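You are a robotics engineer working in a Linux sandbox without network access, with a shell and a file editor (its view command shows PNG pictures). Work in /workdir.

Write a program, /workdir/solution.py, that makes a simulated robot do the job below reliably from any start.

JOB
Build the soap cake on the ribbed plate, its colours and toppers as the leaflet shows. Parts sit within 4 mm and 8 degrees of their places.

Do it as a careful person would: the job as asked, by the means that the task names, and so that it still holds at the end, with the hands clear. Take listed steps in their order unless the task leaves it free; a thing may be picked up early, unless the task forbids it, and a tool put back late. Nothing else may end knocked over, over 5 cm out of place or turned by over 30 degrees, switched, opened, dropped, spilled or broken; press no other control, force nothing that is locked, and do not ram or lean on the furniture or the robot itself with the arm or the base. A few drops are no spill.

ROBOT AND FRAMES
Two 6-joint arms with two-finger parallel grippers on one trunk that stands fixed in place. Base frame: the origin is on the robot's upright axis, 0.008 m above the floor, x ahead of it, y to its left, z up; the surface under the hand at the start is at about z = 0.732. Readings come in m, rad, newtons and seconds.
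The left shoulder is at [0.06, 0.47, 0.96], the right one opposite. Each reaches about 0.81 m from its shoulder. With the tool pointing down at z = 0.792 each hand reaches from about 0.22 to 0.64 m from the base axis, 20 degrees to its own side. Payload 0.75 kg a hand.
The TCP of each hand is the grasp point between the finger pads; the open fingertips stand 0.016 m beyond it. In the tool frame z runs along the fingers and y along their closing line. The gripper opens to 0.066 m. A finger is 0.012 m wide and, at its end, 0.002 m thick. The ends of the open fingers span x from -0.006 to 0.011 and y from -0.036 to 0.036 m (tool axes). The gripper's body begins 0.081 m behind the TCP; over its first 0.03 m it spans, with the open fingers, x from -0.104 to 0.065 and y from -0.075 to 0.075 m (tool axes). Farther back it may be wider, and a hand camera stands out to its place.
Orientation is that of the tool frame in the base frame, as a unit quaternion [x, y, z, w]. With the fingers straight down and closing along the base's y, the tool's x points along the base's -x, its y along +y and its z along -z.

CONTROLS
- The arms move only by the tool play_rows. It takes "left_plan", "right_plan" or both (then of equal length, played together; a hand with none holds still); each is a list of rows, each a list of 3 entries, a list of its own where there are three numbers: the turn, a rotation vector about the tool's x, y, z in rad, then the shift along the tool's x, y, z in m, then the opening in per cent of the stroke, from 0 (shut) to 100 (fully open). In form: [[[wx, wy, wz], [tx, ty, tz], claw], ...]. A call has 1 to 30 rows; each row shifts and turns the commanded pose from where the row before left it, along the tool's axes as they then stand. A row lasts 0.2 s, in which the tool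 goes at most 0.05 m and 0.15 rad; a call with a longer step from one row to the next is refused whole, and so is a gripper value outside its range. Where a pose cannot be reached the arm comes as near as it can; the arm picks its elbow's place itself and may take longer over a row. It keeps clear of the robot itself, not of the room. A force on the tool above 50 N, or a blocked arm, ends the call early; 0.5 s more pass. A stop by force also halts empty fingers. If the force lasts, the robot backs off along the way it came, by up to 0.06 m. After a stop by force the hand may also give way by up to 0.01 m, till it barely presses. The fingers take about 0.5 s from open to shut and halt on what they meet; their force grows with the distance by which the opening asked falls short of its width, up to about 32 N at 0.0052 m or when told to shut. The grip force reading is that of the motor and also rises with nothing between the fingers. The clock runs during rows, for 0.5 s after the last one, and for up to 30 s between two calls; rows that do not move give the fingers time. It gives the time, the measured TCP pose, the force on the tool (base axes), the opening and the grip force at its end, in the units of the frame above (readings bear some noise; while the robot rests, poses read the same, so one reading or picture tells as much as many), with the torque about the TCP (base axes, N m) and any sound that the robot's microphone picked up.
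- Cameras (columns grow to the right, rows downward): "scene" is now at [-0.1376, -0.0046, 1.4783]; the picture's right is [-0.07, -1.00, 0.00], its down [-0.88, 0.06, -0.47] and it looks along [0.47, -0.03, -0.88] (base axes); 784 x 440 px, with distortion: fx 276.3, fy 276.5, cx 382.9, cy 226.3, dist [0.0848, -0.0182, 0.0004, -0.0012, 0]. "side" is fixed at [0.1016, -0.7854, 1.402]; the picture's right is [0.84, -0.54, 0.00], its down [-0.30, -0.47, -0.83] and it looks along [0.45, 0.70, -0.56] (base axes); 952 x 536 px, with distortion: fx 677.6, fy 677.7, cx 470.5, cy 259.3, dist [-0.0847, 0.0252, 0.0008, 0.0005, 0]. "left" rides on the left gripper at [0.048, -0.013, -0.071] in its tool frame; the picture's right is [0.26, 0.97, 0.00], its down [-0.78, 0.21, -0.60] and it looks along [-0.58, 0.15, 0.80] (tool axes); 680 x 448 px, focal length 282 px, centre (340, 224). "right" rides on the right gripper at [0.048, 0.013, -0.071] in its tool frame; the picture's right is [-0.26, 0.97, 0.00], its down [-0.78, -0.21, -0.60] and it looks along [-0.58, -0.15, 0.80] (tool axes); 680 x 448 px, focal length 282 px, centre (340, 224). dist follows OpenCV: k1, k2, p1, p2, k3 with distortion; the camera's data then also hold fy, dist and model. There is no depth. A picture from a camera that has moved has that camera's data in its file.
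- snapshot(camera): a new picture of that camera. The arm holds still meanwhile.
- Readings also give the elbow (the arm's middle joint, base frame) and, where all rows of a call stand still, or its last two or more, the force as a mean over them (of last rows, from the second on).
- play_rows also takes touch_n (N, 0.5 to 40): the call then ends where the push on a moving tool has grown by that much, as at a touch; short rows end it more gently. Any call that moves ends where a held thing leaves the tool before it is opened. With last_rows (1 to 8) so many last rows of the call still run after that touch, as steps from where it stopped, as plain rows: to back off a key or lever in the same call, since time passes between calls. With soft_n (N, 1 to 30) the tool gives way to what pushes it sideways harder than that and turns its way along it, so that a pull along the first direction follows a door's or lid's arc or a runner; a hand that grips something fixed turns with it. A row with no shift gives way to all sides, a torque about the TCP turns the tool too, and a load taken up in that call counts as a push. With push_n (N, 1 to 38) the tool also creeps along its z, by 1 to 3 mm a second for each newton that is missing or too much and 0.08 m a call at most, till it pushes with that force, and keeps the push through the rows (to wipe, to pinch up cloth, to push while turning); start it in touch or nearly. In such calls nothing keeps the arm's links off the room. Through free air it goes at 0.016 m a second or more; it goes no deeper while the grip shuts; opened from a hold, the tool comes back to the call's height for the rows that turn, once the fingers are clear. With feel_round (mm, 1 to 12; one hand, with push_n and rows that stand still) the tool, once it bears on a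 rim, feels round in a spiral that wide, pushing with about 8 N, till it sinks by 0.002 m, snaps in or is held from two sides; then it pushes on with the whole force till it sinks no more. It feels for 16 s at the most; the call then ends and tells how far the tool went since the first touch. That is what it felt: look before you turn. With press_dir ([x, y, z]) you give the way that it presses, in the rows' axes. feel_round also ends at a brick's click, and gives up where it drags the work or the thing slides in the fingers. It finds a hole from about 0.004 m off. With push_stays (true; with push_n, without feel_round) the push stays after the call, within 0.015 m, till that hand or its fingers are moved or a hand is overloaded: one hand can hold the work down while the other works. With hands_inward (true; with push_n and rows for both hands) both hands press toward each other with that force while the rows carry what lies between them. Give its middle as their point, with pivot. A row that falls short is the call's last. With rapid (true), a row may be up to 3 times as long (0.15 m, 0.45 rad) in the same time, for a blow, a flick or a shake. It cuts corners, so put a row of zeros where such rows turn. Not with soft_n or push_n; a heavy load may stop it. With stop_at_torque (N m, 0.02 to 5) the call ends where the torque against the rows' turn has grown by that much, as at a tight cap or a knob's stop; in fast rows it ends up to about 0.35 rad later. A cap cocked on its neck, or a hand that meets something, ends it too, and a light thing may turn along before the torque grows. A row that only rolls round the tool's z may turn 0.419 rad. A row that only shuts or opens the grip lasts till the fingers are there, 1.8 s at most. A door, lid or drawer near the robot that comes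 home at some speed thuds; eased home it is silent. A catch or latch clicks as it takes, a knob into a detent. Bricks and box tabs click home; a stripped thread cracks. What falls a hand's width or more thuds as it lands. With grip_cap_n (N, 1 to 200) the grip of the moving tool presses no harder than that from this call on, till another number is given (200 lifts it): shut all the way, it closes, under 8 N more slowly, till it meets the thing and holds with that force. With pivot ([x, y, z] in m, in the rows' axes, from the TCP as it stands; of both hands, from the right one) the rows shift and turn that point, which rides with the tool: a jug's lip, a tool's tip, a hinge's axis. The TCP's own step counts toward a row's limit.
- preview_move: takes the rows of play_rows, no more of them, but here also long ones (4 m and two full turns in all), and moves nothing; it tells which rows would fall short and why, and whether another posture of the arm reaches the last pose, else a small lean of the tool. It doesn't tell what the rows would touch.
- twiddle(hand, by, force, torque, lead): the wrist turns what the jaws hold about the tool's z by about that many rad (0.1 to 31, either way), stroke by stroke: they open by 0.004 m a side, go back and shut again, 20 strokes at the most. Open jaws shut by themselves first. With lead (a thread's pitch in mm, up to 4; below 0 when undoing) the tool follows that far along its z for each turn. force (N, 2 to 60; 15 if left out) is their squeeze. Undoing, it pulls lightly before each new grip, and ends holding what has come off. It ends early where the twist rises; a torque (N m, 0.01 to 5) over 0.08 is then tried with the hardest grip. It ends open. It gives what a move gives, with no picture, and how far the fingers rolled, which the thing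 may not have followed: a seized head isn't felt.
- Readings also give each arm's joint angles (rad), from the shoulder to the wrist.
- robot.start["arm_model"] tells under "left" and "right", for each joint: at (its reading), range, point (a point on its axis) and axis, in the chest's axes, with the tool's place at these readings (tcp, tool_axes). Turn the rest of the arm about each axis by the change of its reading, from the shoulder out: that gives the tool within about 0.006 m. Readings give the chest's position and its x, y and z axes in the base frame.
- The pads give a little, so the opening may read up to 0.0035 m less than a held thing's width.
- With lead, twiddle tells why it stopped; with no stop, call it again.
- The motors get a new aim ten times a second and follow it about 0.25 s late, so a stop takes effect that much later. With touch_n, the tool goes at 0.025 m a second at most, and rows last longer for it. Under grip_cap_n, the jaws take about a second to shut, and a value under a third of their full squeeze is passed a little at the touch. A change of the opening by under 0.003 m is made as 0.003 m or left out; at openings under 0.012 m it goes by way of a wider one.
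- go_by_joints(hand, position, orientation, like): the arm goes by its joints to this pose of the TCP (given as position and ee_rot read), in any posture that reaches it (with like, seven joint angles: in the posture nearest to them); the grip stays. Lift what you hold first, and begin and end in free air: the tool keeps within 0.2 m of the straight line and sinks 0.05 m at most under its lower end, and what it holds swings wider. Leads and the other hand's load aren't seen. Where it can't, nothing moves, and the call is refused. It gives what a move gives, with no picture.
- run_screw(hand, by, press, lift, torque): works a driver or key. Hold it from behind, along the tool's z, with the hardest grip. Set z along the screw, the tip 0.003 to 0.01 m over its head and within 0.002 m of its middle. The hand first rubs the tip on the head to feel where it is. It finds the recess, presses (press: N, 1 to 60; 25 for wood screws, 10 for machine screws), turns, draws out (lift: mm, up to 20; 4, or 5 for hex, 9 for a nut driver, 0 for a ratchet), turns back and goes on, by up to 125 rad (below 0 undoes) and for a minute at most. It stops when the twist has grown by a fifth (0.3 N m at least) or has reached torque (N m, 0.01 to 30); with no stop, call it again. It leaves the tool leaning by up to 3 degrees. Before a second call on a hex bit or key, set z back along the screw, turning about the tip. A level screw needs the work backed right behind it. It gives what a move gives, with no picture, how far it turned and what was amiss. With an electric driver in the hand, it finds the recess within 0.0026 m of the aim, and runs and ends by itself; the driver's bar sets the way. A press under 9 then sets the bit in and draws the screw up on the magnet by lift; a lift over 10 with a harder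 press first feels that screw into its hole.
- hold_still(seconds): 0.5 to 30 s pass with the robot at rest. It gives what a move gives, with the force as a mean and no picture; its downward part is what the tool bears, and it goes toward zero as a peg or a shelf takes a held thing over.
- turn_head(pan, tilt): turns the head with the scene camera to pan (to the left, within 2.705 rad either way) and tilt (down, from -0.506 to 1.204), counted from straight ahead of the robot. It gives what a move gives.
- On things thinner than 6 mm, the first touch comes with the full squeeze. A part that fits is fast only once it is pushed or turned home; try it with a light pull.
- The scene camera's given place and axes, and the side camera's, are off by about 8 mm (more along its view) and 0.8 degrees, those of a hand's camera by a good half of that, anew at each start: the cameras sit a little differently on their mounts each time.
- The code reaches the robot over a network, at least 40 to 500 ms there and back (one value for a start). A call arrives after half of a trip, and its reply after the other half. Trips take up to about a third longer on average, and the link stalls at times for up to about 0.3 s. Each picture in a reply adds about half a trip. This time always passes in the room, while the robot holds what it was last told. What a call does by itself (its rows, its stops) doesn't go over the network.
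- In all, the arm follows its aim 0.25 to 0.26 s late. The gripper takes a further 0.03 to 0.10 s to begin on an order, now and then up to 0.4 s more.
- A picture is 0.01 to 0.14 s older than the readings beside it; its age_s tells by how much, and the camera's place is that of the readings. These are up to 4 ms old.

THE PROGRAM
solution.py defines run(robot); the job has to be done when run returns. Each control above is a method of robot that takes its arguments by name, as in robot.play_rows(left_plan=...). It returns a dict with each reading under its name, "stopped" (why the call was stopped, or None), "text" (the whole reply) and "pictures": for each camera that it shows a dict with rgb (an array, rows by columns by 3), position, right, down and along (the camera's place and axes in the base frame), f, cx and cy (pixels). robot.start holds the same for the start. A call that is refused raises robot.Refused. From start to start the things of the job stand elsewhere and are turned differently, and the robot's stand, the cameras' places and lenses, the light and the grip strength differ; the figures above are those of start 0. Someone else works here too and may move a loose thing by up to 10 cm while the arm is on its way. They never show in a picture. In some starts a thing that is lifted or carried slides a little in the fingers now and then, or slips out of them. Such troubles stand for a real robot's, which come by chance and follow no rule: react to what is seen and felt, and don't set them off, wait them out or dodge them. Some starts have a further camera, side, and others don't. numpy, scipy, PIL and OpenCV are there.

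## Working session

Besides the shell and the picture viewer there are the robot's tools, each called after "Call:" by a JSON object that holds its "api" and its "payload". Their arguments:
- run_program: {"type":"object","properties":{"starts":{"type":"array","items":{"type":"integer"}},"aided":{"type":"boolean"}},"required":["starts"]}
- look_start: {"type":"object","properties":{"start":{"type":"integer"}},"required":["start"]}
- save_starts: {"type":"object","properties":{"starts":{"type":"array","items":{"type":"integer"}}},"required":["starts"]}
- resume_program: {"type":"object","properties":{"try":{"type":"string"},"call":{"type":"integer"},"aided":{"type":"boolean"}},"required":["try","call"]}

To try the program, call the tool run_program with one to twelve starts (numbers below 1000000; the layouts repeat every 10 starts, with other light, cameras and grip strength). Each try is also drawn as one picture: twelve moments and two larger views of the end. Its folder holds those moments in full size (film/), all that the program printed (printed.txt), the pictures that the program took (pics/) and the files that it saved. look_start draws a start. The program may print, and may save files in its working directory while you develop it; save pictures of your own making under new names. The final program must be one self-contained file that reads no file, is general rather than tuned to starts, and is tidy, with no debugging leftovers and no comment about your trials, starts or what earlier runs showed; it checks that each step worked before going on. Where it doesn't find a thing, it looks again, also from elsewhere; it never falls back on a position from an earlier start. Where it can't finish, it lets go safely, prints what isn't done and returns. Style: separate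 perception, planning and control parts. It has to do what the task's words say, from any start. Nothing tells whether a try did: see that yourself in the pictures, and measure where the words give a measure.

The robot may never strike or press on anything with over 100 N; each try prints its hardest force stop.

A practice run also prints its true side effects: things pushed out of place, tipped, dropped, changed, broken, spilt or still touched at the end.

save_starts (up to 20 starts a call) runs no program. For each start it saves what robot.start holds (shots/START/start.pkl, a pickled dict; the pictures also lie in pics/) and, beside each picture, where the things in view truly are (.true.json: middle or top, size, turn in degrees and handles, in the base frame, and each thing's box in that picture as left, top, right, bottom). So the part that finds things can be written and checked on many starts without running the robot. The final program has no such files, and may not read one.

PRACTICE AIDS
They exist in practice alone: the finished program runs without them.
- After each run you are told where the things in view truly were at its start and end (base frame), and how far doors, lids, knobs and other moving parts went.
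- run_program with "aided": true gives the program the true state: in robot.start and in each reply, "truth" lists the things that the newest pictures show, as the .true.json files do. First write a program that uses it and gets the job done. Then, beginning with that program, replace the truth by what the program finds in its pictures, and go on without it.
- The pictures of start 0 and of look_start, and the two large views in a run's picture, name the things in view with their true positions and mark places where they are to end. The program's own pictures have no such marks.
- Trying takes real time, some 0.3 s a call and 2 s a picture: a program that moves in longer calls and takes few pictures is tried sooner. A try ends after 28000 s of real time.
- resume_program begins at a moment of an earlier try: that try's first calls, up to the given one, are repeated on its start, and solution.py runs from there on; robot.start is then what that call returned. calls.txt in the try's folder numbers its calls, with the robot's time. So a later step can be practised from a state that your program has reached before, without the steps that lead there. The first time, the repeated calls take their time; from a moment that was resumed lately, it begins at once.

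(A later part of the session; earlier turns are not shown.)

Call:
{"api": "run_program", "payload": {"starts": [1,2,4,5,6,8,9], "aided": true}}

```text
start 1: the program ran to its end; ended at 29 s after 8 calls; force stops 0; side effects: none; picture: runs/009_start1/film.png
truly, at the start (base frame, m): ribbed cake plate middle [0.518, -0.013, 0.749], turned 100.0 degrees; pink soap wedge middle [0.348, -0.273, 0.764], turned 91.0 degrees; soap swirl middle [0.698, 0.183, 0.76], turned 147.0 degrees; purple soap wedge middle [0.353, 0.258, 0.764], turned 137.0 degrees; soap berry middle [0.541, 0.229, 0.758], turned 2.0 degrees; yellow soap wedge middle [0.578, -0.185, 0.764], turned 128.0 degrees; soap swirl middle [0.64, -0.489, 0.76], turned 73.0 degrees; green soap wedge middle [0.548, 0.149, 0.764], turned -21.0 degrees; soap berry middle [0.5, 0.455, 0.758], turned -105.0 degrees; pink soap wedge middle [0.446, 0.182, 0.764], turned -97.0 degrees; soap swirl middle [0.444, -0.274, 0.76], turned -48.0 degrees; purple soap wedge middle [0.321, -0.159, 0.764], turned 140.0 degrees; soap berry middle [0.757, -0.337, 0.758], turned 171.0 degrees; yellow soap wedge middle [0.331, 0.107, 0.764], turned 99.0 degrees; soap swirl middle [0.611, 0.269, 0.76], turned -87.0 degrees; green soap wedge middle [0.615, -0.295, 0.764], turned -19.0 degrees
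truly, at the end (base frame, m): ribbed cake plate middle [0.518, -0.013, 0.749], turned 100.0 degrees; pink soap wedge middle [0.348, -0.273, 0.764], turned 91.0 degrees; soap swirl middle [0.698, 0.183, 0.76], turned 147.0 degrees; purple soap wedge middle [0.353, 0.258, 0.764], turned 137.0 degrees; soap berry middle [0.541, 0.229, 0.758], turned 2.0 degrees; yellow soap wedge middle [0.578, -0.185, 0.764], turned 128.0 degrees; soap swirl middle [0.64, -0.489, 0.76], turned 73.0 degrees; green soap wedge middle [0.548, 0.149, 0.764], turned -21.0 degrees; soap berry middle [0.5, 0.455, 0.758], turned -105.0 degrees; pink soap wedge middle [0.446, 0.182, 0.764], turned -97.0 degrees; soap swirl middle [0.444, -0.274, 0.76], turned -48.0 degrees; purple soap wedge middle [0.321, -0.159, 0.764], turned 140.0 degrees; soap berry middle [0.757, -0.337, 0.758], turned 171.0 degrees; yellow soap wedge middle [0.331, 0.107, 0.764], turned 99.0 degrees; soap swirl middle [0.611, 0.269, 0.76], turned -87.0 degrees; green soap wedge middle [0.615, -0.295, 0.764], turned -19.0 degrees

start 2: the program ran to its end; ended at 29 s after 8 calls; force stops 0; side effects: none; picture: runs/009_start2/film.png
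truly, at the start (base frame, m): ribbed cake plate middle [0.512, -0.019, 0.753], turned -87.0 degrees; pink soap wedge middle [0.575, -0.179, 0.768], turned 166.0 degrees; soap swirl middle [0.454, 0.149, 0.764], turned -31.0 degrees; purple soap wedge middle [0.279, 0.284, 0.768], turned -144.0 degrees; soap berry middle [0.328, 0.361, 0.762], turned 120.0 degrees; yellow soap wedge middle [0.361, 0.109, 0.768], turned -176.0 degrees; soap swirl middle [0.786, -0.438, 0.764], turned -124.0 degrees; green soap wedge middle [0.557, 0.169, 0.768], turned 84.0 degrees; soap berry middle [0.639, 0.141, 0.762], turned 64.0 degrees; pink soap wedge middle [0.4, 0.221, 0.768], turned -91.0 degrees; soap swirl middle [0.368, -0.142, 0.764], turned 65.0 degrees; purple soap wedge middle [0.578, -0.265, 0.768], turned -159.0 degrees; soap berry middle [0.342, -0.323, 0.762], turned 0.0 degrees; yellow soap wedge middle [0.553, 0.467, 0.768], turned 85.0 degrees; soap swirl middle [0.711, 0.284, 0.764], turned 100.0 degrees; green soap wedge middle [0.478, -0.46, 0.768], turned 73.0 degrees
truly, at the end (base frame, m): ribbed cake plate middle [0.512, -0.019, 0.753], turned -87.0 degrees; pink soap wedge middle [0.575, -0.179, 0.768], turned 166.0 degrees; soap swirl middle [0.454, 0.149, 0.764], turned -31.0 degrees; purple soap wedge middle [0.279, 0.284, 0.768], turned -144.0 degrees; soap berry middle [0.328, 0.361, 0.762], turned 120.0 degrees; yellow soap wedge middle [0.361, 0.109, 0.768], turned -176.0 degrees; soap swirl middle [0.786, -0.438, 0.764], turned -124.0 degrees; green soap wedge middle [0.557, 0.169, 0.768], turned 84.0 degrees; soap berry middle [0.639, 0.141, 0.762], turned 64.0 degrees; pink soap wedge middle [0.4, 0.221, 0.768], turned -91.0 degrees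; soap swirl middle [0.368, -0.142, 0.764], turned 65.0 degrees; purple soap wedge middle [0.578, -0.265, 0.768], turned -159.0 degrees; soap berry middle [0.342, -0.323, 0.762], turned 0.0 degrees; yellow soap wedge middle [0.553, 0.467, 0.768], turned 85.0 degrees; soap swirl middle [0.711, 0.284, 0.764], turned 100.0 degrees; green soap wedge middle [0.478, -0.46, 0.768], turned 73.0 degrees

start 4: the program ran to its end; ended at 28 s after 9 calls; force stops 0; side effects: none; picture: runs/009_start4/film.png
truly, at the start (base frame, m): ribbed cake plate middle [0.503, -0.104, 0.742], turned -96.0 degrees; pink soap wedge middle [0.257, -0.356, 0.757], turned 179.0 degrees; soap swirl middle [0.579, 0.351, 0.753], turned -156.0 degrees; purple soap wedge middle [0.371, 0.148, 0.757], turned 45.0 degrees; soap berry middle [0.528, 0.047, 0.751], turned 167.0 degrees; yellow soap wedge middle [0.735, -0.526, 0.757], turned 0.0 degrees; soap swirl middle [0.383, -0.304, 0.753], turned 86.0 degrees; green soap wedge middle [0.554, 0.118, 0.757], turned -75.0 degrees; soap berry middle [0.454, 0.385, 0.751], turned 42.0 degrees; pink soap wedge middle [0.311, -0.043, 0.757], turned -6.0 degrees; soap swirl middle [0.279, -0.425, 0.753], turned 8.0 degrees; purple soap wedge middle [0.75, -0.422, 0.757], turned 73.0 degrees; soap berry middle [0.552, -0.298, 0.751], turned 36.0 degrees; yellow soap wedge middle [0.393, 0.057, 0.757], turned 89.0 degrees; soap swirl middle [0.653, 0.145, 0.753], turned 138.0 degrees; green soap wedge middle [0.455, -0.268, 0.757], turned -144.0 degrees
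truly, at the end (base frame, m): ribbed cake plate middle [0.503, -0.104, 0.742], turned -96.0 degrees; pink soap wedge middle [0.257, -0.356, 0.757], turned 179.0 degrees; soap swirl middle [0.579, 0.351, 0.753], turned -156.0 degrees; purple soap wedge middle [0.371, 0.148, 0.757], turned 45.0 degrees; soap berry middle [0.528, 0.047, 0.751], turned 167.0 degrees; yellow soap wedge middle [0.735, -0.526, 0.757], turned 0.0 degrees; soap swirl middle [0.383, -0.304, 0.753], turned 86.0 degrees; green soap wedge middle [0.554, 0.118, 0.757], turned -75.0 degrees; soap berry middle [0.454, 0.385, 0.751], turned 42.0 degrees; pink soap wedge middle [0.311, -0.043, 0.757], turned -6.0 degrees; soap swirl middle [0.279, -0.425, 0.753], turned 8.0 degrees; purple soap wedge middle [0.75, -0.422, 0.757], turned 73.0 degrees; soap berry middle [0.552, -0.298, 0.751], turned 36.0 degrees; yellow soap wedge middle [0.393, 0.057, 0.757], turned 89.0 degrees; soap swirl middle [0.653, 0.145, 0.753], turned 138.0 degrees; green soap wedge middle [0.455, -0.268, 0.757], turned -144.0 degrees

start 5: the program ran to its end; ended at 28 s after 9 calls; force stops 0; side effects: none; picture: runs/009_start5/film.png
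truly, at the start (base frame, m): ribbed cake plate middle [0.498, -0.034, 0.746], turned -89.0 degrees; pink soap wedge middle [0.307, 0.084, 0.761], turned -122.0 degrees; soap swirl middle [0.723, 0.208, 0.757], turned 28.0 degrees; purple soap wedge middle [0.316, 0.316, 0.761], turned -93.0 degrees; soap berry middle [0.484, 0.132, 0.755], turned -70.0 degrees; yellow soap wedge middle [0.575, -0.218, 0.761], turned -129.0 degrees; soap swirl middle [0.631, -0.347, 0.757], turned 93.0 degrees; green soap wedge middle [0.567, 0.147, 0.761], turned -74.0 degrees; soap berry middle [0.391, 0.391, 0.755], turned 9.0 degrees; pink soap wedge middle [0.395, 0.129, 0.761], turned 171.0 degrees; soap swirl middle [0.765, -0.425, 0.757], turned -176.0 degrees; purple soap wedge middle [0.566, -0.318, 0.761], turned 3.0 degrees; soap berry middle [0.579, -0.526, 0.755], turned -80.0 degrees; yellow soap wedge middle [0.544, 0.406, 0.761], turned -163.0 degrees; soap swirl middle [0.579, 0.226, 0.757], turned -15.0 degrees; green soap wedge middle [0.439, -0.224, 0.761], turned -101.0 degrees
truly, at the end (base frame, m): ribbed cake plate middle [0.498, -0.034, 0.746], turned -89.0 degrees; pink soap wedge middle [0.307, 0.084, 0.761], turned -122.0 degrees; soap swirl middle [0.723, 0.208, 0.757], turned 28.0 degrees; purple soap wedge middle [0.316, 0.316, 0.761], turned -93.0 degrees; soap berry middle [0.484, 0.132, 0.755], turned -70.0 degrees; yellow soap wedge middle [0.575, -0.218, 0.761], turned -129.0 degrees; soap swirl middle [0.631, -0.347, 0.757], turned 93.0 degrees; green soap wedge middle [0.567, 0.147, 0.761], turned -74.0 degrees; soap berry middle [0.391, 0.391, 0.755], turned 9.0 degrees; pink soap wedge middle [0.395, 0.129, 0.761], turned 171.0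 degrees; soap swirl middle [0.765, -0.425, 0.757], turned -176.0 degrees; purple soap wedge middle [0.566, -0.318, 0.761], turned 3.0 degrees; soap berry middle [0.579, -0.526, 0.755], turned -80.0 degrees; yellow soap wedge middle [0.544, 0.406, 0.761], turned -163.0 degrees; soap swirl middle [0.579, 0.226, 0.757], turned -15.0 degrees; green soap wedge middle [0.439, -0.224, 0.761], turned -101.0 degrees

start 6: the program ran to its end; ended at 18 s after 7 calls; force stops 0; side effects: none; picture: runs/009_start6/film.png
truly, at the start (base frame, m): ribbed cake plate middle [0.53, 0.179, 0.751], turned -95.0 degrees; pink soap wedge middle [0.5, -0.024, 0.767], turned -179.0 degrees; soap swirl middle [0.582, 0.642, 0.762], turned -120.0 degrees; purple soap wedge middle [0.285, 0.373, 0.767], turned -61.0 degrees; soap berry middle [0.461, 0.415, 0.76], turned -80.0 degrees; yellow soap wedge middle [0.524, -0.147, 0.767], turned -103.0 degrees; soap swirl middle [0.432, 0.036, 0.762], turned -152.0 degrees; green soap wedge middle [0.585, 0.376, 0.767], turned 47.0 degrees; soap berry middle [0.682, 0.208, 0.76], turned 55.0 degrees; pink soap wedge middle [0.334, 0.09, 0.767], turned 103.0 degrees; soap swirl middle [0.276, 0.024, 0.762], turned -53.0 degrees; purple soap wedge middle [0.33, -0.285, 0.767], turned 158.0 degrees; soap berry middle [0.64, -0.098, 0.76], turned -28.0 degrees; yellow soap wedge middle [0.332, 0.272, 0.767], turned -79.0 degrees; soap swirl middle [0.45, 0.335, 0.762], turned 116.0 degrees; green soap wedge middle [0.649, -0.178, 0.767], turned -97.0 degrees
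truly, at the end (base frame, m): ribbed cake plate middle [0.53, 0.179, 0.751], turned -95.0 degrees; pink soap wedge middle [0.5, -0.024, 0.767], turned -179.0 degrees; soap swirl middle [0.582, 0.642, 0.762], turned -120.0 degrees; purple soap wedge middle [0.285, 0.373, 0.767], turned -61.0 degrees; soap berry middle [0.461, 0.415, 0.76], turned -80.0 degrees; yellow soap wedge middle [0.524, -0.147, 0.767], turned -103.0 degrees; soap swirl middle [0.432, 0.036, 0.762], turned -152.0 degrees; green soap wedge middle [0.585, 0.376, 0.767], turned 47.0 degrees; soap berry middle [0.682, 0.208, 0.76], turned 55.0 degrees; pink soap wedge middle [0.334, 0.09, 0.767], turned 103.0 degrees; soap swirl middle [0.276, 0.024, 0.762], turned -53.0 degrees; purple soap wedge middle [0.33, -0.285, 0.767], turned 158.0 degrees; soap berry middle [0.64, -0.098, 0.76], turned -28.0 degrees; yellow soap wedge middle [0.332, 0.272, 0.767], turned -79.0 degrees; soap swirl middle [0.45, 0.335, 0.762], turned 116.0 degrees; green soap wedge middle [0.649, -0.178, 0.767], turned -97.0 degrees

start 8: the program ran to its end; ended at 27 s after 8 calls; force stops 0; side effects: none; picture: runs/009_start8/film.png
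truly, at the start (base frame, m): ribbed cake plate middle [0.517, 0.042, 0.749], turned -88.0 degrees; pink soap wedge middle [0.311, -0.391, 0.763], turned 86.0 degrees; soap swirl middle [0.668, 0.397, 0.759], turned 120.0 degrees; purple soap wedge middle [0.467, 0.276, 0.763], turned 60.0 degrees; soap berry middle [0.589, 0.271, 0.757], turned -51.0 degrees; yellow soap wedge middle [0.37, -0.062, 0.763], turned -115.0 degrees; soap swirl middle [0.491, -0.083, 0.759], turned -82.0 degrees; green soap wedge middle [0.689, 0.269, 0.763], turned -148.0 degrees; soap berry middle [0.245, 0.061, 0.757], turned 77.0 degrees; pink soap wedge middle [0.237, 0.236, 0.763], turned 136.0 degrees; soap swirl middle [0.412, -0.367, 0.759], turned 57.0 degrees; purple soap wedge middle [0.64, -0.44, 0.763], turned -165.0 degrees; soap berry middle [0.59, -0.198, 0.757], turned 59.0 degrees; yellow soap wedge middle [0.526, 0.194, 0.763], turned 157.0 degrees; soap swirl middle [0.39, 0.145, 0.759], turned -27.0 degrees; green soap wedge middle [0.468, -0.212, 0.763], turned -104.0 degrees
truly, at the end (base frame, m): ribbed cake plate middle [0.517, 0.042, 0.749], turned -88.0 degrees; pink soap wedge middle [0.311, -0.391, 0.763], turned 86.0 degrees; soap swirl middle [0.668, 0.397, 0.759], turned 120.0 degrees; purple soap wedge middle [0.467, 0.276, 0.763], turned 60.0 degrees; soap berry middle [0.589, 0.271, 0.757], turned -51.0 degrees; yellow soap wedge middle [0.37, -0.062, 0.763], turned -115.0 degrees; soap swirl middle [0.491, -0.083, 0.759], turned -82.0 degrees; green soap wedge middle [0.689, 0.269, 0.763], turned -148.0 degrees; soap berry middle [0.245, 0.061, 0.757], turned 77.0 degrees; pink soap wedge middle [0.237, 0.236, 0.763], turned 136.0 degrees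; soap swirl middle [0.412, -0.367, 0.759], turned 57.0 degrees; purple soap wedge middle [0.64, -0.44, 0.763], turned -165.0 degrees; soap berry middle [0.59, -0.198, 0.757], turned 59.0 degrees; yellow soap wedge middle [0.526, 0.194, 0.763], turned 157.0 degrees; soap swirl middle [0.39, 0.145, 0.759], turned -27.0 degrees; green soap wedge middle [0.468, -0.212, 0.763], turned -104.0 degrees

start 9: the program ran to its end; ended at 31 s after 8 calls; force stops 0; side effects: none; picture: runs/009_start9/film.png
truly, at the start (base frame, m): ribbed cake plate middle [0.489, -0.014, 0.754], turned -84.0 degrees; pink soap wedge middle [0.778, -0.308, 0.769], turned 157.0 degrees; soap swirl middle [0.682, 0.265, 0.765], turned 90.0 degrees; purple soap wedge middle [0.305, 0.25, 0.769], turned 4.0 degrees; soap berry middle [0.406, 0.212, 0.763], turned 112.0 degrees; yellow soap wedge middle [0.617, -0.179, 0.769], turned 137.0 degrees; soap swirl middle [0.554, -0.505, 0.765], turned -31.0 degrees; green soap wedge middle [0.535, 0.264, 0.769], turned 86.0 degrees; soap berry middle [0.59, 0.454, 0.763], turned 3.0 degrees; pink soap wedge middle [0.565, 0.166, 0.769], turned -54.0 degrees; soap swirl middle [0.704, -0.255, 0.765], turned 101.0 degrees; purple soap wedge middle [0.335, -0.151, 0.769], turned -1.0 degrees; soap berry middle [0.625, -0.266, 0.763], turned 94.0 degrees; yellow soap wedge middle [0.266, 0.035, 0.769], turned -179.0 degrees; soap swirl middle [0.621, 0.067, 0.765], turned -78.0 degrees; green soap wedge middle [0.524, -0.178, 0.769], turned 146.0 degrees
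truly, at the end (base frame, m): ribbed cake plate middle [0.489, -0.014, 0.754], turned -84.0 degrees; pink soap wedge middle [0.778, -0.308, 0.769], turned 157.0 degrees; soap swirl middle [0.682, 0.265, 0.765], turned 90.0 degrees; purple soap wedge middle [0.305, 0.25, 0.769], turned 4.0 degrees; soap berry middle [0.406, 0.212, 0.763], turned 112.0 degrees; yellow soap wedge middle [0.617, -0.179, 0.769], turned 137.0 degrees; soap swirl middle [0.554, -0.505, 0.765], turned -31.0 degrees; green soap wedge middle [0.535, 0.264, 0.769], turned 86.0 degrees; soap berry middle [0.59, 0.454, 0.763], turned 3.0 degrees; pink soap wedge middle [0.565, 0.166, 0.769], turned -54.0 degrees; soap swirl middle [0.704, -0.255, 0.765], turned 101.0 degrees; purple soap wedge middle [0.335, -0.151, 0.769], turned -1.0 degrees; soap berry middle [0.625, -0.266, 0.763], turned 94.0 degrees; yellow soap wedge middle [0.266, 0.035, 0.769], turned -179.0 degrees; soap swirl middle [0.621, 0.067, 0.765], turned -78.0 degrees; green soap wedge middle [0.524, -0.178, 0.769], turned 146.0 degrees
```

```bash
cd /workdir && wc -l src/*.py && cat src/00_geometry.py src/10_armmodel.py
```

```text
  139 src/00_geometry.py
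  154 src/10_armmodel.py
  258 src/20_shapes.py
  231 src/30_fitting.py
   90 src/35_calibration.py
  251 src/40_survey.py
   75 src/45_leaflet.py
  381 src/50_planning.py
 1579 total
"""Build the soap cake that the leaflet shows, with two arms and their hand cameras.

The file has five parts: models (geometry, arms, things), perception, planning,
control, and the job itself. Poses are 4x4 matrices; units are metres and radians.
"""
from collections import Counter
from dataclasses import dataclass, replace
from functools import cache, cached_property
from itertools import compress, islice, product

import cv2
import numpy as np
from scipy.optimize import least_squares, linear_sum_assignment
from scipy.spatial import ConvexHull
from scipy.spatial.transform import Rotation
from scipy.stats import siegelslopes


class Trouble(Exception):
    """A step did not work out; the job takes a new look and tries again."""


# =============================================================================
# Models: geometry
# =============================================================================

MM = 1e-3
DEG = np.pi / 180
X, Y, Z = np.eye(3)


def turn(axis, angle):
    """Pose(s) turned about axis 0, 1 or 2."""
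    angle = np.asarray(angle, float)
    pose = np.tile(np.eye(4), angle.shape + (1, 1))
    a, b = (axis + 1) % 3, (axis + 2) % 3
    pose[..., a, a] = pose[..., b, b] = np.cos(angle)
    pose[..., b, a] = np.sin(angle)
    pose[..., a, b] = -pose[..., b, a]
    return pose


def shift(vector):
    vector = np.asarray(vector, float)
    pose = np.tile(np.eye(4), vector.shape[:-1] + (1, 1))
    pose[..., :3, 3] = vector
    return pose


def twist(six):
    """Pose from a rotation vector and a translation."""
    pose = shift(six[3:])
    pose[:3, :3] = cv2.Rodrigues(np.array(six[:3], float))[0]
    return pose


def untwist(pose):
    return np.r_[Rotation.from_matrix(pose[:3, :3]).as_rotvec(), pose[:3, 3]]


def about(point, move):
    """The same move, made about `point` instead of the origin."""
    return shift(point) @ move @ shift(-np.asarray(point))


def inv(pose):
    return np.linalg.inv(pose)


def carry(pose, points):
    """Points of a pose's frame, in the frame that the pose is given in."""
    return points @ pose[:3, :3].T + pose[:3, 3]


def length(vectors):
    return np.linalg.norm(vectors, axis=-1)


def unit(vectors):
    return vectors / (length(vectors)[..., None] + 1e-12)


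def wrap(angle, period=2 * np.pi):
    return (angle + period / 2) % period - period / 2


def heading(vector):
    return np.arctan2(vector[..., 1], vector[..., 0])


def tilt_of(pose):
    return np.arccos(np.clip(pose[..., 2, 2], -1, 1))


def ring(count, phase=0.0):
    angle = (np.arange(count) + phase) * 2 * np.pi / count
    return np.column_stack([np.cos(angle), np.sin(angle), np.zeros(count)])


class Solid:
    """A convex body, for lines of sight and for clearances."""

    def __init__(self, corners):
        self.corners = np.array(corners, float)
        planes = np.unique(ConvexHull(self.corners).equations.round(5), axis=0)
        self.normals, self.offsets = planes[:, :3], planes[:, 3]
        self.centre = (self.corners.min(0) + self.corners.max(0)) / 2
        self.radius = length(self.corners - self.centre).max()

    def distance(self, points):
        return (points @ self.normals.T + self.offsets).max(-1)

    def hides(self, eye, points, margin):
        height = points @ self.normals.T + self.offsets - margin
        rate = (eye - points) @ self.normals.T + 1e-12
        crossing = -height / rate
        enter = np.where(rate < 0, crossing, 0).max(1, initial=0)
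        leave = np.where(rate > 0, crossing, 1).min(1, initial=1)
        return enter < leave

    def outline(self, eye, count=40):
        """Points all round its outline, with the outline's direction and the outward one."""
        sight = unit(self.centre - eye)
        across = np.linalg.svd(sight[None])[2][1:]
        rays = self.corners - eye
        flat = rays @ across.T / np.maximum(rays @ sight, MM)[:, None]
        loop = self.corners[cv2.convexHull(flat.astype(np.float32), returnPoints=False)[:, 0]]
        steps = np.roll(loop, -1, 0) - loop
        way = np.r_[0, np.cumsum(length(steps @ across.T))]
        at = np.interp((np.arange(count) + 0.5) / count * way[-1], way, np.arange(len(way)))
        index = at.astype(int)
        points = loop[index] + steps[index] * (at - index)[:, None]
        return points, steps[index], points - self.centre


def box(xs, ys, zs):
    return Solid(list(product(xs, ys, zs)))


# =============================================================================
# Models: the arms
# =============================================================================

UPPER_ARM = np.array([0.05971, 0, 0.29991])
FOREARM = 0.29993
HAND = 0.19995
STROKE = 0.066
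JOINT_MIN = np.array([-2.2, -1.0, 0.36, -2.95, -1.75, -2.98])
JOINT_MAX = np.array([2.2, 1.21, 2.85, 2.95, 2.12, 2.98])
PAD = np.array([3.5, 0, 15.5]) * MM     # midway between the fingertips, tool frame
CAMERA_AXES = [[-0.256, 0.96668, -0.00043], [-0.77485, -0.20547, -0.59782],
               [-0.57799, -0.1527, 0.80163]]
CAMERA_PLACE = [0.04895, 0.01272, -0.07177]
LINK_MASSES = [(1, 0.79, UPPER_ARM * 0.7), (2, 0.73, 0.19 * X), (4, 0.115, 0.047 * X),
               (5, 0.62, np.array([0.105, 0, 0.015]))]

# What calibration finds for an arm, and how large each error is expected to be.
OFFSET, SAG, MOUNT, BASE = (slice(i, i + 6) for i in range(0, 24, 6))
TIPS = slice(24, 27)
ERROR_SPREAD = np.r_[0.02, 0.02, 0.02, 0.05, 0.05, 0.05,
                     1e-6, 0.002, 0.004, 0.01, 0.01, 0.1,
                     [0.008] * 3, [0.005] * 3, [0.007] * 3, [0.005] * 3, [0.001] * 3]


def finger_solids(width):
    """Blade and root of both fingers, in the tool frame."""
    blade = np.array([*product((-1.5, 8.5), (0, 1.8), [15.5]),
                      *product((-23.4, 20.6), (6.2, 28), [-45])]) * MM
    root = np.array([*product((-16, 17), (8, 28), [-25]), *product((-28, 28), (8, 40), [-40]),
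                     *product((-28, 28), (8, 40), [-70])]) * MM
    return [Solid((part + width / 2 * Y) * [1, side, 1])
            for side in (1, -1) for part in (blade, root)]


def tool_pose(tip, bearing, lean, roll=0.0):
    """Tool with its fingertips at `tip`, the fingers leaning toward `bearing`."""
    return shift(tip) @ turn(2, bearing) @ turn(1, np.pi - lean) @ turn(2, roll) @ shift(-PAD)


class ArmModel:
    """One arm's kinematics, both as its motors read it and as it truly is."""

    def __init__(self, side, start):
        self.side = side
        self.outward = 1 if side == "left" else -1
        self.signs = np.array([-1, 1, 1, -1, 1, -1]) if side == "left" else np.ones(6)
        self.shoulder = np.add(start["arm_model"][side]["point"][1], [0, 0, 0.9604])
        self.mount = shift(CAMERA_PLACE)
        self.mount[:3, :3] = Rotation.from_matrix(np.transpose(CAMERA_AXES)).as_matrix()
        if side == "left":
            self.mount = np.diag([1, -1, 1, 1]) @ self.mount @ np.diag([-1, 1, 1, 1])
        self.errors = np.zeros(len(ERROR_SPREAD))

    def links(self, q):
        """Frames of the six links, and of the tool."""
        steps = (shift(self.shoulder) @ turn(2, q[0]), turn(1, q[1]),
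                 shift(UPPER_ARM) @ turn(1, q[2] - np.pi / 2), shift(FOREARM * X) @ turn(0, q[3]),
                 turn(1, q[4]), turn(0, q[5]), shift(HAND * X) @ turn(1, np.pi / 2))
        frames = [steps[0]]
        for step in steps[1:]:
            frames.append(frames[-1] @ step)
        return np.array(frames)

    @staticmethod
    def _axes(frames):
        return frames[np.arange(6), :3, [2, 1, 1, 0, 1, 0]], frames[:6, :3, 3]

    def nominal(self, q):
        return self.links(q)[-1]

    def jacobian(self, q, point=(0, 0, 0)):
        """Turn and shift, per joint, of a point of the tool frame."""
        frames = self.links(q)
        axes, pivots = self._axes(frames)
        return np.vstack([axes.T, np.cross(axes, carry(frames[-1], np.array(point)) - pivots).T])

    def gravity(self, q):
        """Torque of the arm's own weight on each joint."""
        frames = self.links(q)
        axes, pivots = self._axes(frames)
        torque = np.zeros(6)
        for link, mass, place in LINK_MASSES:
            lever = carry(frames[link], place) - pivots
            moment = axes[:, 1] * lever[:, 0] - axes[:, 0] * lever[:, 1]
            torque[:link + 1] += 9.81 * mass * moment[:link + 1]
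        return torque

    def _flange(self, q, errors, torque=None):
        torque = self.gravity(q) if torque is None else torque
        base = about(self.shoulder, twist(errors[BASE]))
        return base @ self.nominal(q + errors[OFFSET] + errors[SAG] * torque)

    def tool(self, q):
        return self._flange(q, self.errors) @ shift(self.errors[TIPS])

    def camera(self, q, errors=None, torque=None):
        errors = self.errors if errors is None else errors
        return self._flange(q, errors, torque) @ self.mount @ twist(errors[MOUNT])

    def camera_in_tool(self, errors=None):
        errors = self.errors if errors is None else errors
        return shift(-errors[TIPS]) @ self.mount @ twist(errors[MOUNT])

    def postures(self, tools):
        """Motor angles for many true tool poses at once; NaN for those out of reach."""
        tools = inv(twist(self.errors[BASE])) @ shift(-self.shoulder) @ tools
        wrist = (tools @ shift(-self.errors[TIPS] - HAND * Z))[..., :3, 3]
        reach, upper = length(wrist), length(UPPER_ARM)
        slope = np.arctan2(length(wrist[..., :2]), wrist[..., 2])
        with np.errstate(invalid="ignore"):
            above = np.arccos((upper ** 2 + reach ** 2 - FOREARM ** 2) / (2 * upper * reach))
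            below = np.arccos((FOREARM ** 2 + reach ** 2 - upper ** 2) / (2 * FOREARM * reach))
        waist = heading(wrist)
        shoulder = slope - above - np.arctan2(UPPER_ARM[0], UPPER_ARM[2])
        elbow = slope + below - shoulder
        m = turn(1, np.pi / 2 - shoulder - elbow) @ turn(2, -waist) @ tools @ turn(1, -np.pi / 2)
        q = np.stack([waist, shoulder, elbow, np.arctan2(m[..., 1, 0], -m[..., 2, 0]),
                      np.arccos(m[..., 0, 0].clip(-1, 1)), np.arctan2(m[..., 0, 1], m[..., 0, 2])], -1)
        usual_torque = np.array([0, 7, 3.5, 0, 0.3, 0])
        return q - self.errors[OFFSET] - self.errors[SAG] * usual_torque

    def solve(self, tool, near, point=PAD):
        """Motor angles close to `near` that put `point` of the tool exactly in place.

        The orientation gives way where the arm is stretched or the wrist is straight.
        """
        q = np.array(near, float)
        weight = np.r_[[0.05] * 3, [1] * 3]
        free = np.ones(6)
        for _ in range(12):
            now = self.tool(q)
            miss = np.r_[now[:3, :3] @ untwist(inv(now) @ tool)[:3],
                         carry(tool, point) - carry(now, point)] * weight
            rates = self.jacobian(q, point) * weight[:, None] * free
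            step = np.linalg.solve(rates.T @ rates + 2e-6 * np.eye(6),
                                   rates.T @ miss + 2e-6 * (near - q) * free)
            q += step / max(1, np.abs(step).max() / 0.2)
            free *= (q >= JOINT_MIN) & (q <= JOINT_MAX)
            q = np.clip(q, JOINT_MIN, JOINT_MAX)
            if np.abs(step).max() < 1e-4:
                break
        return q

    def sharpen(self, q, pose, turn_noise, place_noise):
        """Blend coarse joint readings with a finer reading of the tool's pose."""
        now = self.nominal(q)
        weight = 1 / np.r_[[turn_noise] * 3, [place_noise] * 3]
        miss = np.r_[now[:3, :3] @ untwist(inv(now) @ pose)[:3], pose[:3, 3] - now[:3, 3]]
        rates = self.jacobian(q) * weight[:, None]
        return q + np.linalg.solve(rates.T @ rates + np.eye(6) / 0.0015 ** 2,
                                   rates.T @ (miss * weight))
```

```bash
cd /workdir && cat src/20_shapes.py
```

```text
# =============================================================================
# Models: the things on the table
# =============================================================================

# Proportions of the kit; its size is measured anew at each run.
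PLATE = dict(radius=98, brim=8, floor=8.9, rim_in=81.9, rim_out=86.3, rim=15,
             rib_from=32.3, rib_width=2.65, rib=14.45)
WEDGE = dict(inner=28.15, hole_at=56.3, outer=80.5, gap=2.28, height=44.7, hole=4.47,
             band_low=16.5, band_high=22.7)
CORE = dict(radius=26.5, height=61.2, hole=4.4)
PEG = dict(radius=3.5, height=11)
HEADS = {  # mean outline above the peg, as radius and height
    "swirl": [(10.3, 11), (12.1, 15), (10.9, 22), (7, 29), (0.4, 36.5)],
    "rose": [(15.8, 11), (18.4, 17), (16.3, 27.5), (10.4, 38), (0.4, 49.3)],
    "berry": [(7.7, 11), (11.2, 13), (11.9, 16.5), (11.8, 20), (11.2, 24), (9.1, 28), (5.7, 31),
              (2.5, 32.6)],
}
LYING = {"swirl": (60, 112), "rose": (46, 112), "berry": (64,)}   # degrees from upright
RACK = dict(pitch=50, width=44, height=19)

# The leaflet's layout, in widths of the sheet from the middle of its lower edge.
SHEET_HEIGHT = 0.707
SHEET_LEAN = 28.5 * DEG
PANEL_COLUMNS = np.linspace(-0.476, 0.476, 5)
PANEL_ROWS = np.linspace(0.635, 0.024, 4)
ICON_INSET = np.array([0.026, 0.022])
TOP_VIEW, TOP_VIEW_RADIUS = np.array([0.297, 0.111]), 0.068

# What tells an edge in a picture: the thing's colour ends, it gets darker, or any change.
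PAINT, SHADE, CREASE = range(3)
EDGE = np.dtype([(name, float, 3) for name in ("point", "along", "outward", "front", "back")]
                + [("sign", int), ("rough", float)])


def marks(points, along, outward, front, back=None, sign=PAINT, rough=0.0):
    """Points of an edge, which shows where the face `front` is seen and `back` is not."""
    edge = np.zeros(len(points), EDGE)
    values = points, along, outward, front, -front if back is None else back, sign, rough
    for name, value in zip(EDGE.names, values):
        edge[name] = value
    return edge


def corner(points, one, other, inward=False):
    """The edge between two faces, as an outline from either side."""
    outward = (one + other) * (-1 if inward else 1)
    return [marks(points, np.cross(one, other), outward, *faces)
            for faces in ((one, other), (other, one))]


def crease(points, one, other):
    return marks(points, np.cross(one, other), one - other, one, -other, CREASE)


def hole_edge(radius, height):
    spokes = ring(16)
    return marks(spokes * radius + height * Z, np.cross(Z, spokes), -spokes, Z, sign=SHADE)


def between(start, end, count):
    return start + np.outer((np.arange(count) + 0.7) / (count + 0.4), end - start)


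def lathe(profile, sides=24):
    return Solid(np.vstack([ring(sides) * radius + height * Z for radius, height in profile]))


@dataclass(eq=False)
class Shape:
    """A kind of thing. Its frame has z up and the origin in its underside."""
    name: str
    solids: list
    edges: list
    roughness: tuple = ()           # of each solid's outline, where the solids are round
    undersides: tuple = (-Z,)       # directions that can point down at rest
    period: float = 2 * np.pi       # of its symmetry about z; 0 if it is round

    def __post_init__(self):
        self.corners = np.vstack([solid.corners for solid in self.solids])
        self.height = self.corners[:, 2].max()
        self.centre = self.height / 2 * Z
        self.radius = length(self.corners - self.centre).max()

    def scaled(self, factor):
        edges = [edge.copy() for edge in self.edges]
        for edge in edges:
            edge["point"] *= factor
        return replace(self, edges=edges,
                       solids=[Solid(solid.corners * factor) for solid in self.solids])

    def rests(self, turns):
        """For each underside, the poses in which it lies on it with its centre over the origin."""
        poses = []
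        for down in self.undersides:
            lying = turn(1, np.arccos(-down[2])) @ turn(2, -heading(down))
            lying[:3, 3] = -np.r_[carry(lying, self.centre)[:2], min(self.corners @ lying[2, :3])]
            period = self.period if abs(down[2]) == 1 else 2 * np.pi
            poses.append(turn(2, np.arange(turns if period else 1) * period / turns) @ lying)
        return poses

    def edges_from(self, eye):
        """Its edges that face an eye, given in the shape's own frame."""
        outlines = [marks(*solid.outline(eye), unit(eye - solid.centre), rough=rough)
                    for solid, rough in zip(self.solids, self.roughness)]
        edges = np.concatenate(self.edges + outlines)
        sight = unit(eye - edges["point"])
        front, back = ((edges[face] * sight).sum(1) for face in ("front", "back"))
        edges = edges[(front > 0.1) & (back < -0.1 * (edges["sign"] == CREASE))]
        for solid in self.solids[:-1]:
            edges = edges[~solid.hides(eye, edges["point"], -0.2 * MM)]
        return edges


def plate_shape(radius, brim, floor, rim_in, rim_out, rim, rib_from, rib_width, rib):
    spokes = ring(96, 0.5)
    edges = corner(spokes * radius + brim * Z, spokes, Z) + corner(spokes * radius, spokes, -Z)
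    walls = [(spokes * rim_out, spokes, rim), (spokes * rim_in, -spokes, rim)]
    for along, side in product(ring(8, 0.5), (1, -1)):
        face = side * np.cross(Z, along)
        walls.append((between(along * rib_from, along * rim_in * 0.94, 10) + face * rib_width / 2,
                      face, rib))
    for foot, face, height in walls:
        edges += corner(foot + height * Z, face, Z, inward=True)
        edges += corner(foot + floor * Z, face, -Z, inward=True)
    body = lathe([(radius, 0), (radius, brim), (rim_out, floor)], 32)
    return Shape("plate", [body], edges, period=np.pi / 4)


def wedge_shape(inner, hole_at, outer, gap, height, hole, band_low, band_high):
    half = np.pi / 8
    narrow = inner * np.tan(half) - gap / np.cos(half)
    arc = np.linspace(-1, 1, 7) * (half - np.arcsin(gap / outer))
    plan = np.array([[inner, narrow, 0], [inner, -narrow, 0]]
                    + [[outer * np.cos(a), outer * np.sin(a), 0] for a in arc]) - hole_at * X
    ends = np.roll(plan, -1, 0)
    faces = unit(np.cross(ends - plan, Z))
    edges = [hole_edge(hole, height)]
    for start, end, face, before in zip(plan, ends, faces, np.roll(faces, 1, 0)):
        line = between(start, end, round(length(end - start) / outer * 20))
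        for level, band, cap in ((height, band_high, Z), (0, band_low, -Z)):
            edges += corner(line + level * Z, face, cap) + [crease(line + level * Z, face, cap)]
            edges.append(marks(line[::2] + band * Z, end - start, -cap, face))
        edges += corner(between(start, start + height * Z, 10), face, before)
    return Shape("wedge", [Solid(np.vstack([plan, plan + height * Z]))], edges,
                 undersides=(-Z, Z, faces[1], faces[-1], X, -X))


def core_shape(radius, height, hole):
    body = lathe([(radius, 0), (radius, height)], 48)
    spokes = ring(32)
    edges = [hole_edge(hole, height), crease(spokes * radius + height * Z, spokes, Z),
             crease(spokes * radius, spokes, -Z)]
    return Shape("core", [body], edges, (0,), (-Z, Z, X), period=0)


def topper_shape(name, radius, height):
    profile = np.array(HEADS[name]) * MM
    solids = [lathe(profile), lathe([(radius, 0), (radius, height * 1.3)])]
    rough = profile[:, 0].max() * (0.015 if name == "berry" else 0.05)
    undersides = (-Z, *(np.sin(a * DEG) * X - np.cos(a * DEG) * Z for a in LYING[name]))
    return Shape(name, solids, [], (rough, 0), undersides, period=0)


def rack_shape(holes, pitch, width, height):
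    plan = ring(4, 0.5) * [holes * pitch, width, 0] / np.sqrt(2)
    edges = []
    for start, end in zip(plan, np.roll(plan, -1, 0)):
        line, face = between(start, end, 10), unit(np.cross(end - start, Z))
        edges += corner(line, face, -Z) + corner(line + height * Z, face, Z)
    return Shape(f"rack of {holes}", [Solid(np.vstack([plan, plan + height * Z]))], edges,
                 period=np.pi)


def fingers_shape(width):
    """The fingers as their own hand's camera sees them, in the tool frame."""
    lines = [((-1.5, 0, 15.5), (-16, 4.1, -24.5), X), ((-1.5, 0, 15.5), (8.5, 0, 15.5), -Z),
             ((8.5, 1.7, 15.5), (14.5, 14.8, -14.5), -Y)]
    edges = []
    for side, (start, end, darker) in product((1, -1), lines):
        start, end = (np.array([start, end]) * MM + width / 2 * Y) * [1, side, 1]
        edges.append(marks(between(start, end, 14), end - start, darker * [1, side, 1], -Z,
                           sign=SHADE))
    return Shape("fingers", finger_solids(width), edges)


OPEN_FINGERS = fingers_shape(STROKE)


def on_sheet(spots, width):
    """Places on the leaflet's print, in the leaflet's frame, whose x points behind it."""
    return np.asarray(spots) * width @ [-Y, np.sin(SHEET_LEAN) * X + np.cos(SHEET_LEAN) * Z]


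def leaflet_shape(width):
    right, up = on_sheet(np.eye(2), 1)
    edges = []

    def line(start, end, outward, **look):
        start, end = on_sheet([start, end], width)
        edges.append(marks(between(start, end, 20), end - start, outward, np.cross(right, up),
                           **look))

    line((-0.5, 0), (0.5, 0), -up)
    for side in (1, -1):
        line((side / 2, 0), (side / 2, SHEET_HEIGHT / 4), side * right)
        for x in PANEL_COLUMNS:
            line((x, PANEL_ROWS[0]), (x, PANEL_ROWS[2]), side * right, sign=SHADE, rough=0.7 * MM)
        for y in PANEL_ROWS:
            line((PANEL_COLUMNS[0], y), (PANEL_COLUMNS[-1], y), side * up, sign=SHADE,
                 rough=0.7 * MM)
    sheet = on_sheet(list(product((-0.5, 0.5), (0, SHEET_HEIGHT))), width)
    return Shape("leaflet", [Solid(np.vstack([sheet, sheet * [1.2, 1, 0]]))], edges)


def kit_shapes(scale):
    def metres(proportions):
        return {name: value * MM for name, value in proportions.items()}

    shapes = [plate_shape(**metres(PLATE)), wedge_shape(**metres(WEDGE)),
              core_shape(**metres(CORE)), *(topper_shape(name, **metres(PEG)) for name in HEADS),
              *(rack_shape(holes, **metres(RACK)) for holes in (4, 5))]
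    return {shape.name: shape.scaled(scale) for shape in shapes}


@dataclass(eq=False)
class Thing:
    shape: Shape
    colour: str
    pose: np.ndarray
    seen_from: float = np.inf       # distance of the nearest look at it so far

    @property
    def centre(self):
        return carry(self.pose, self.shape.centre)

    @property
    def corners(self):
        return carry(self.pose, self.shape.corners)

    @property
    def kind(self):
        return self.colour, self.shape.name

    def distance(self, points):
        local = carry(inv(self.pose), points)
        return np.min([solid.distance(local) for solid in self.shape.solids], axis=0)

    def hides(self, eye, points, margin):
        hidden = np.zeros(len(points), bool)
        aside = length(np.cross(unit(points - eye), self.centre - eye))
        near = aside < self.shape.radius + margin
        if near.any():
            back = inv(self.pose)
            for solid in self.shape.solids:
                hidden[near] |= solid.hides(carry(back, eye), carry(back, points[near]), margin)
        return hidden
```

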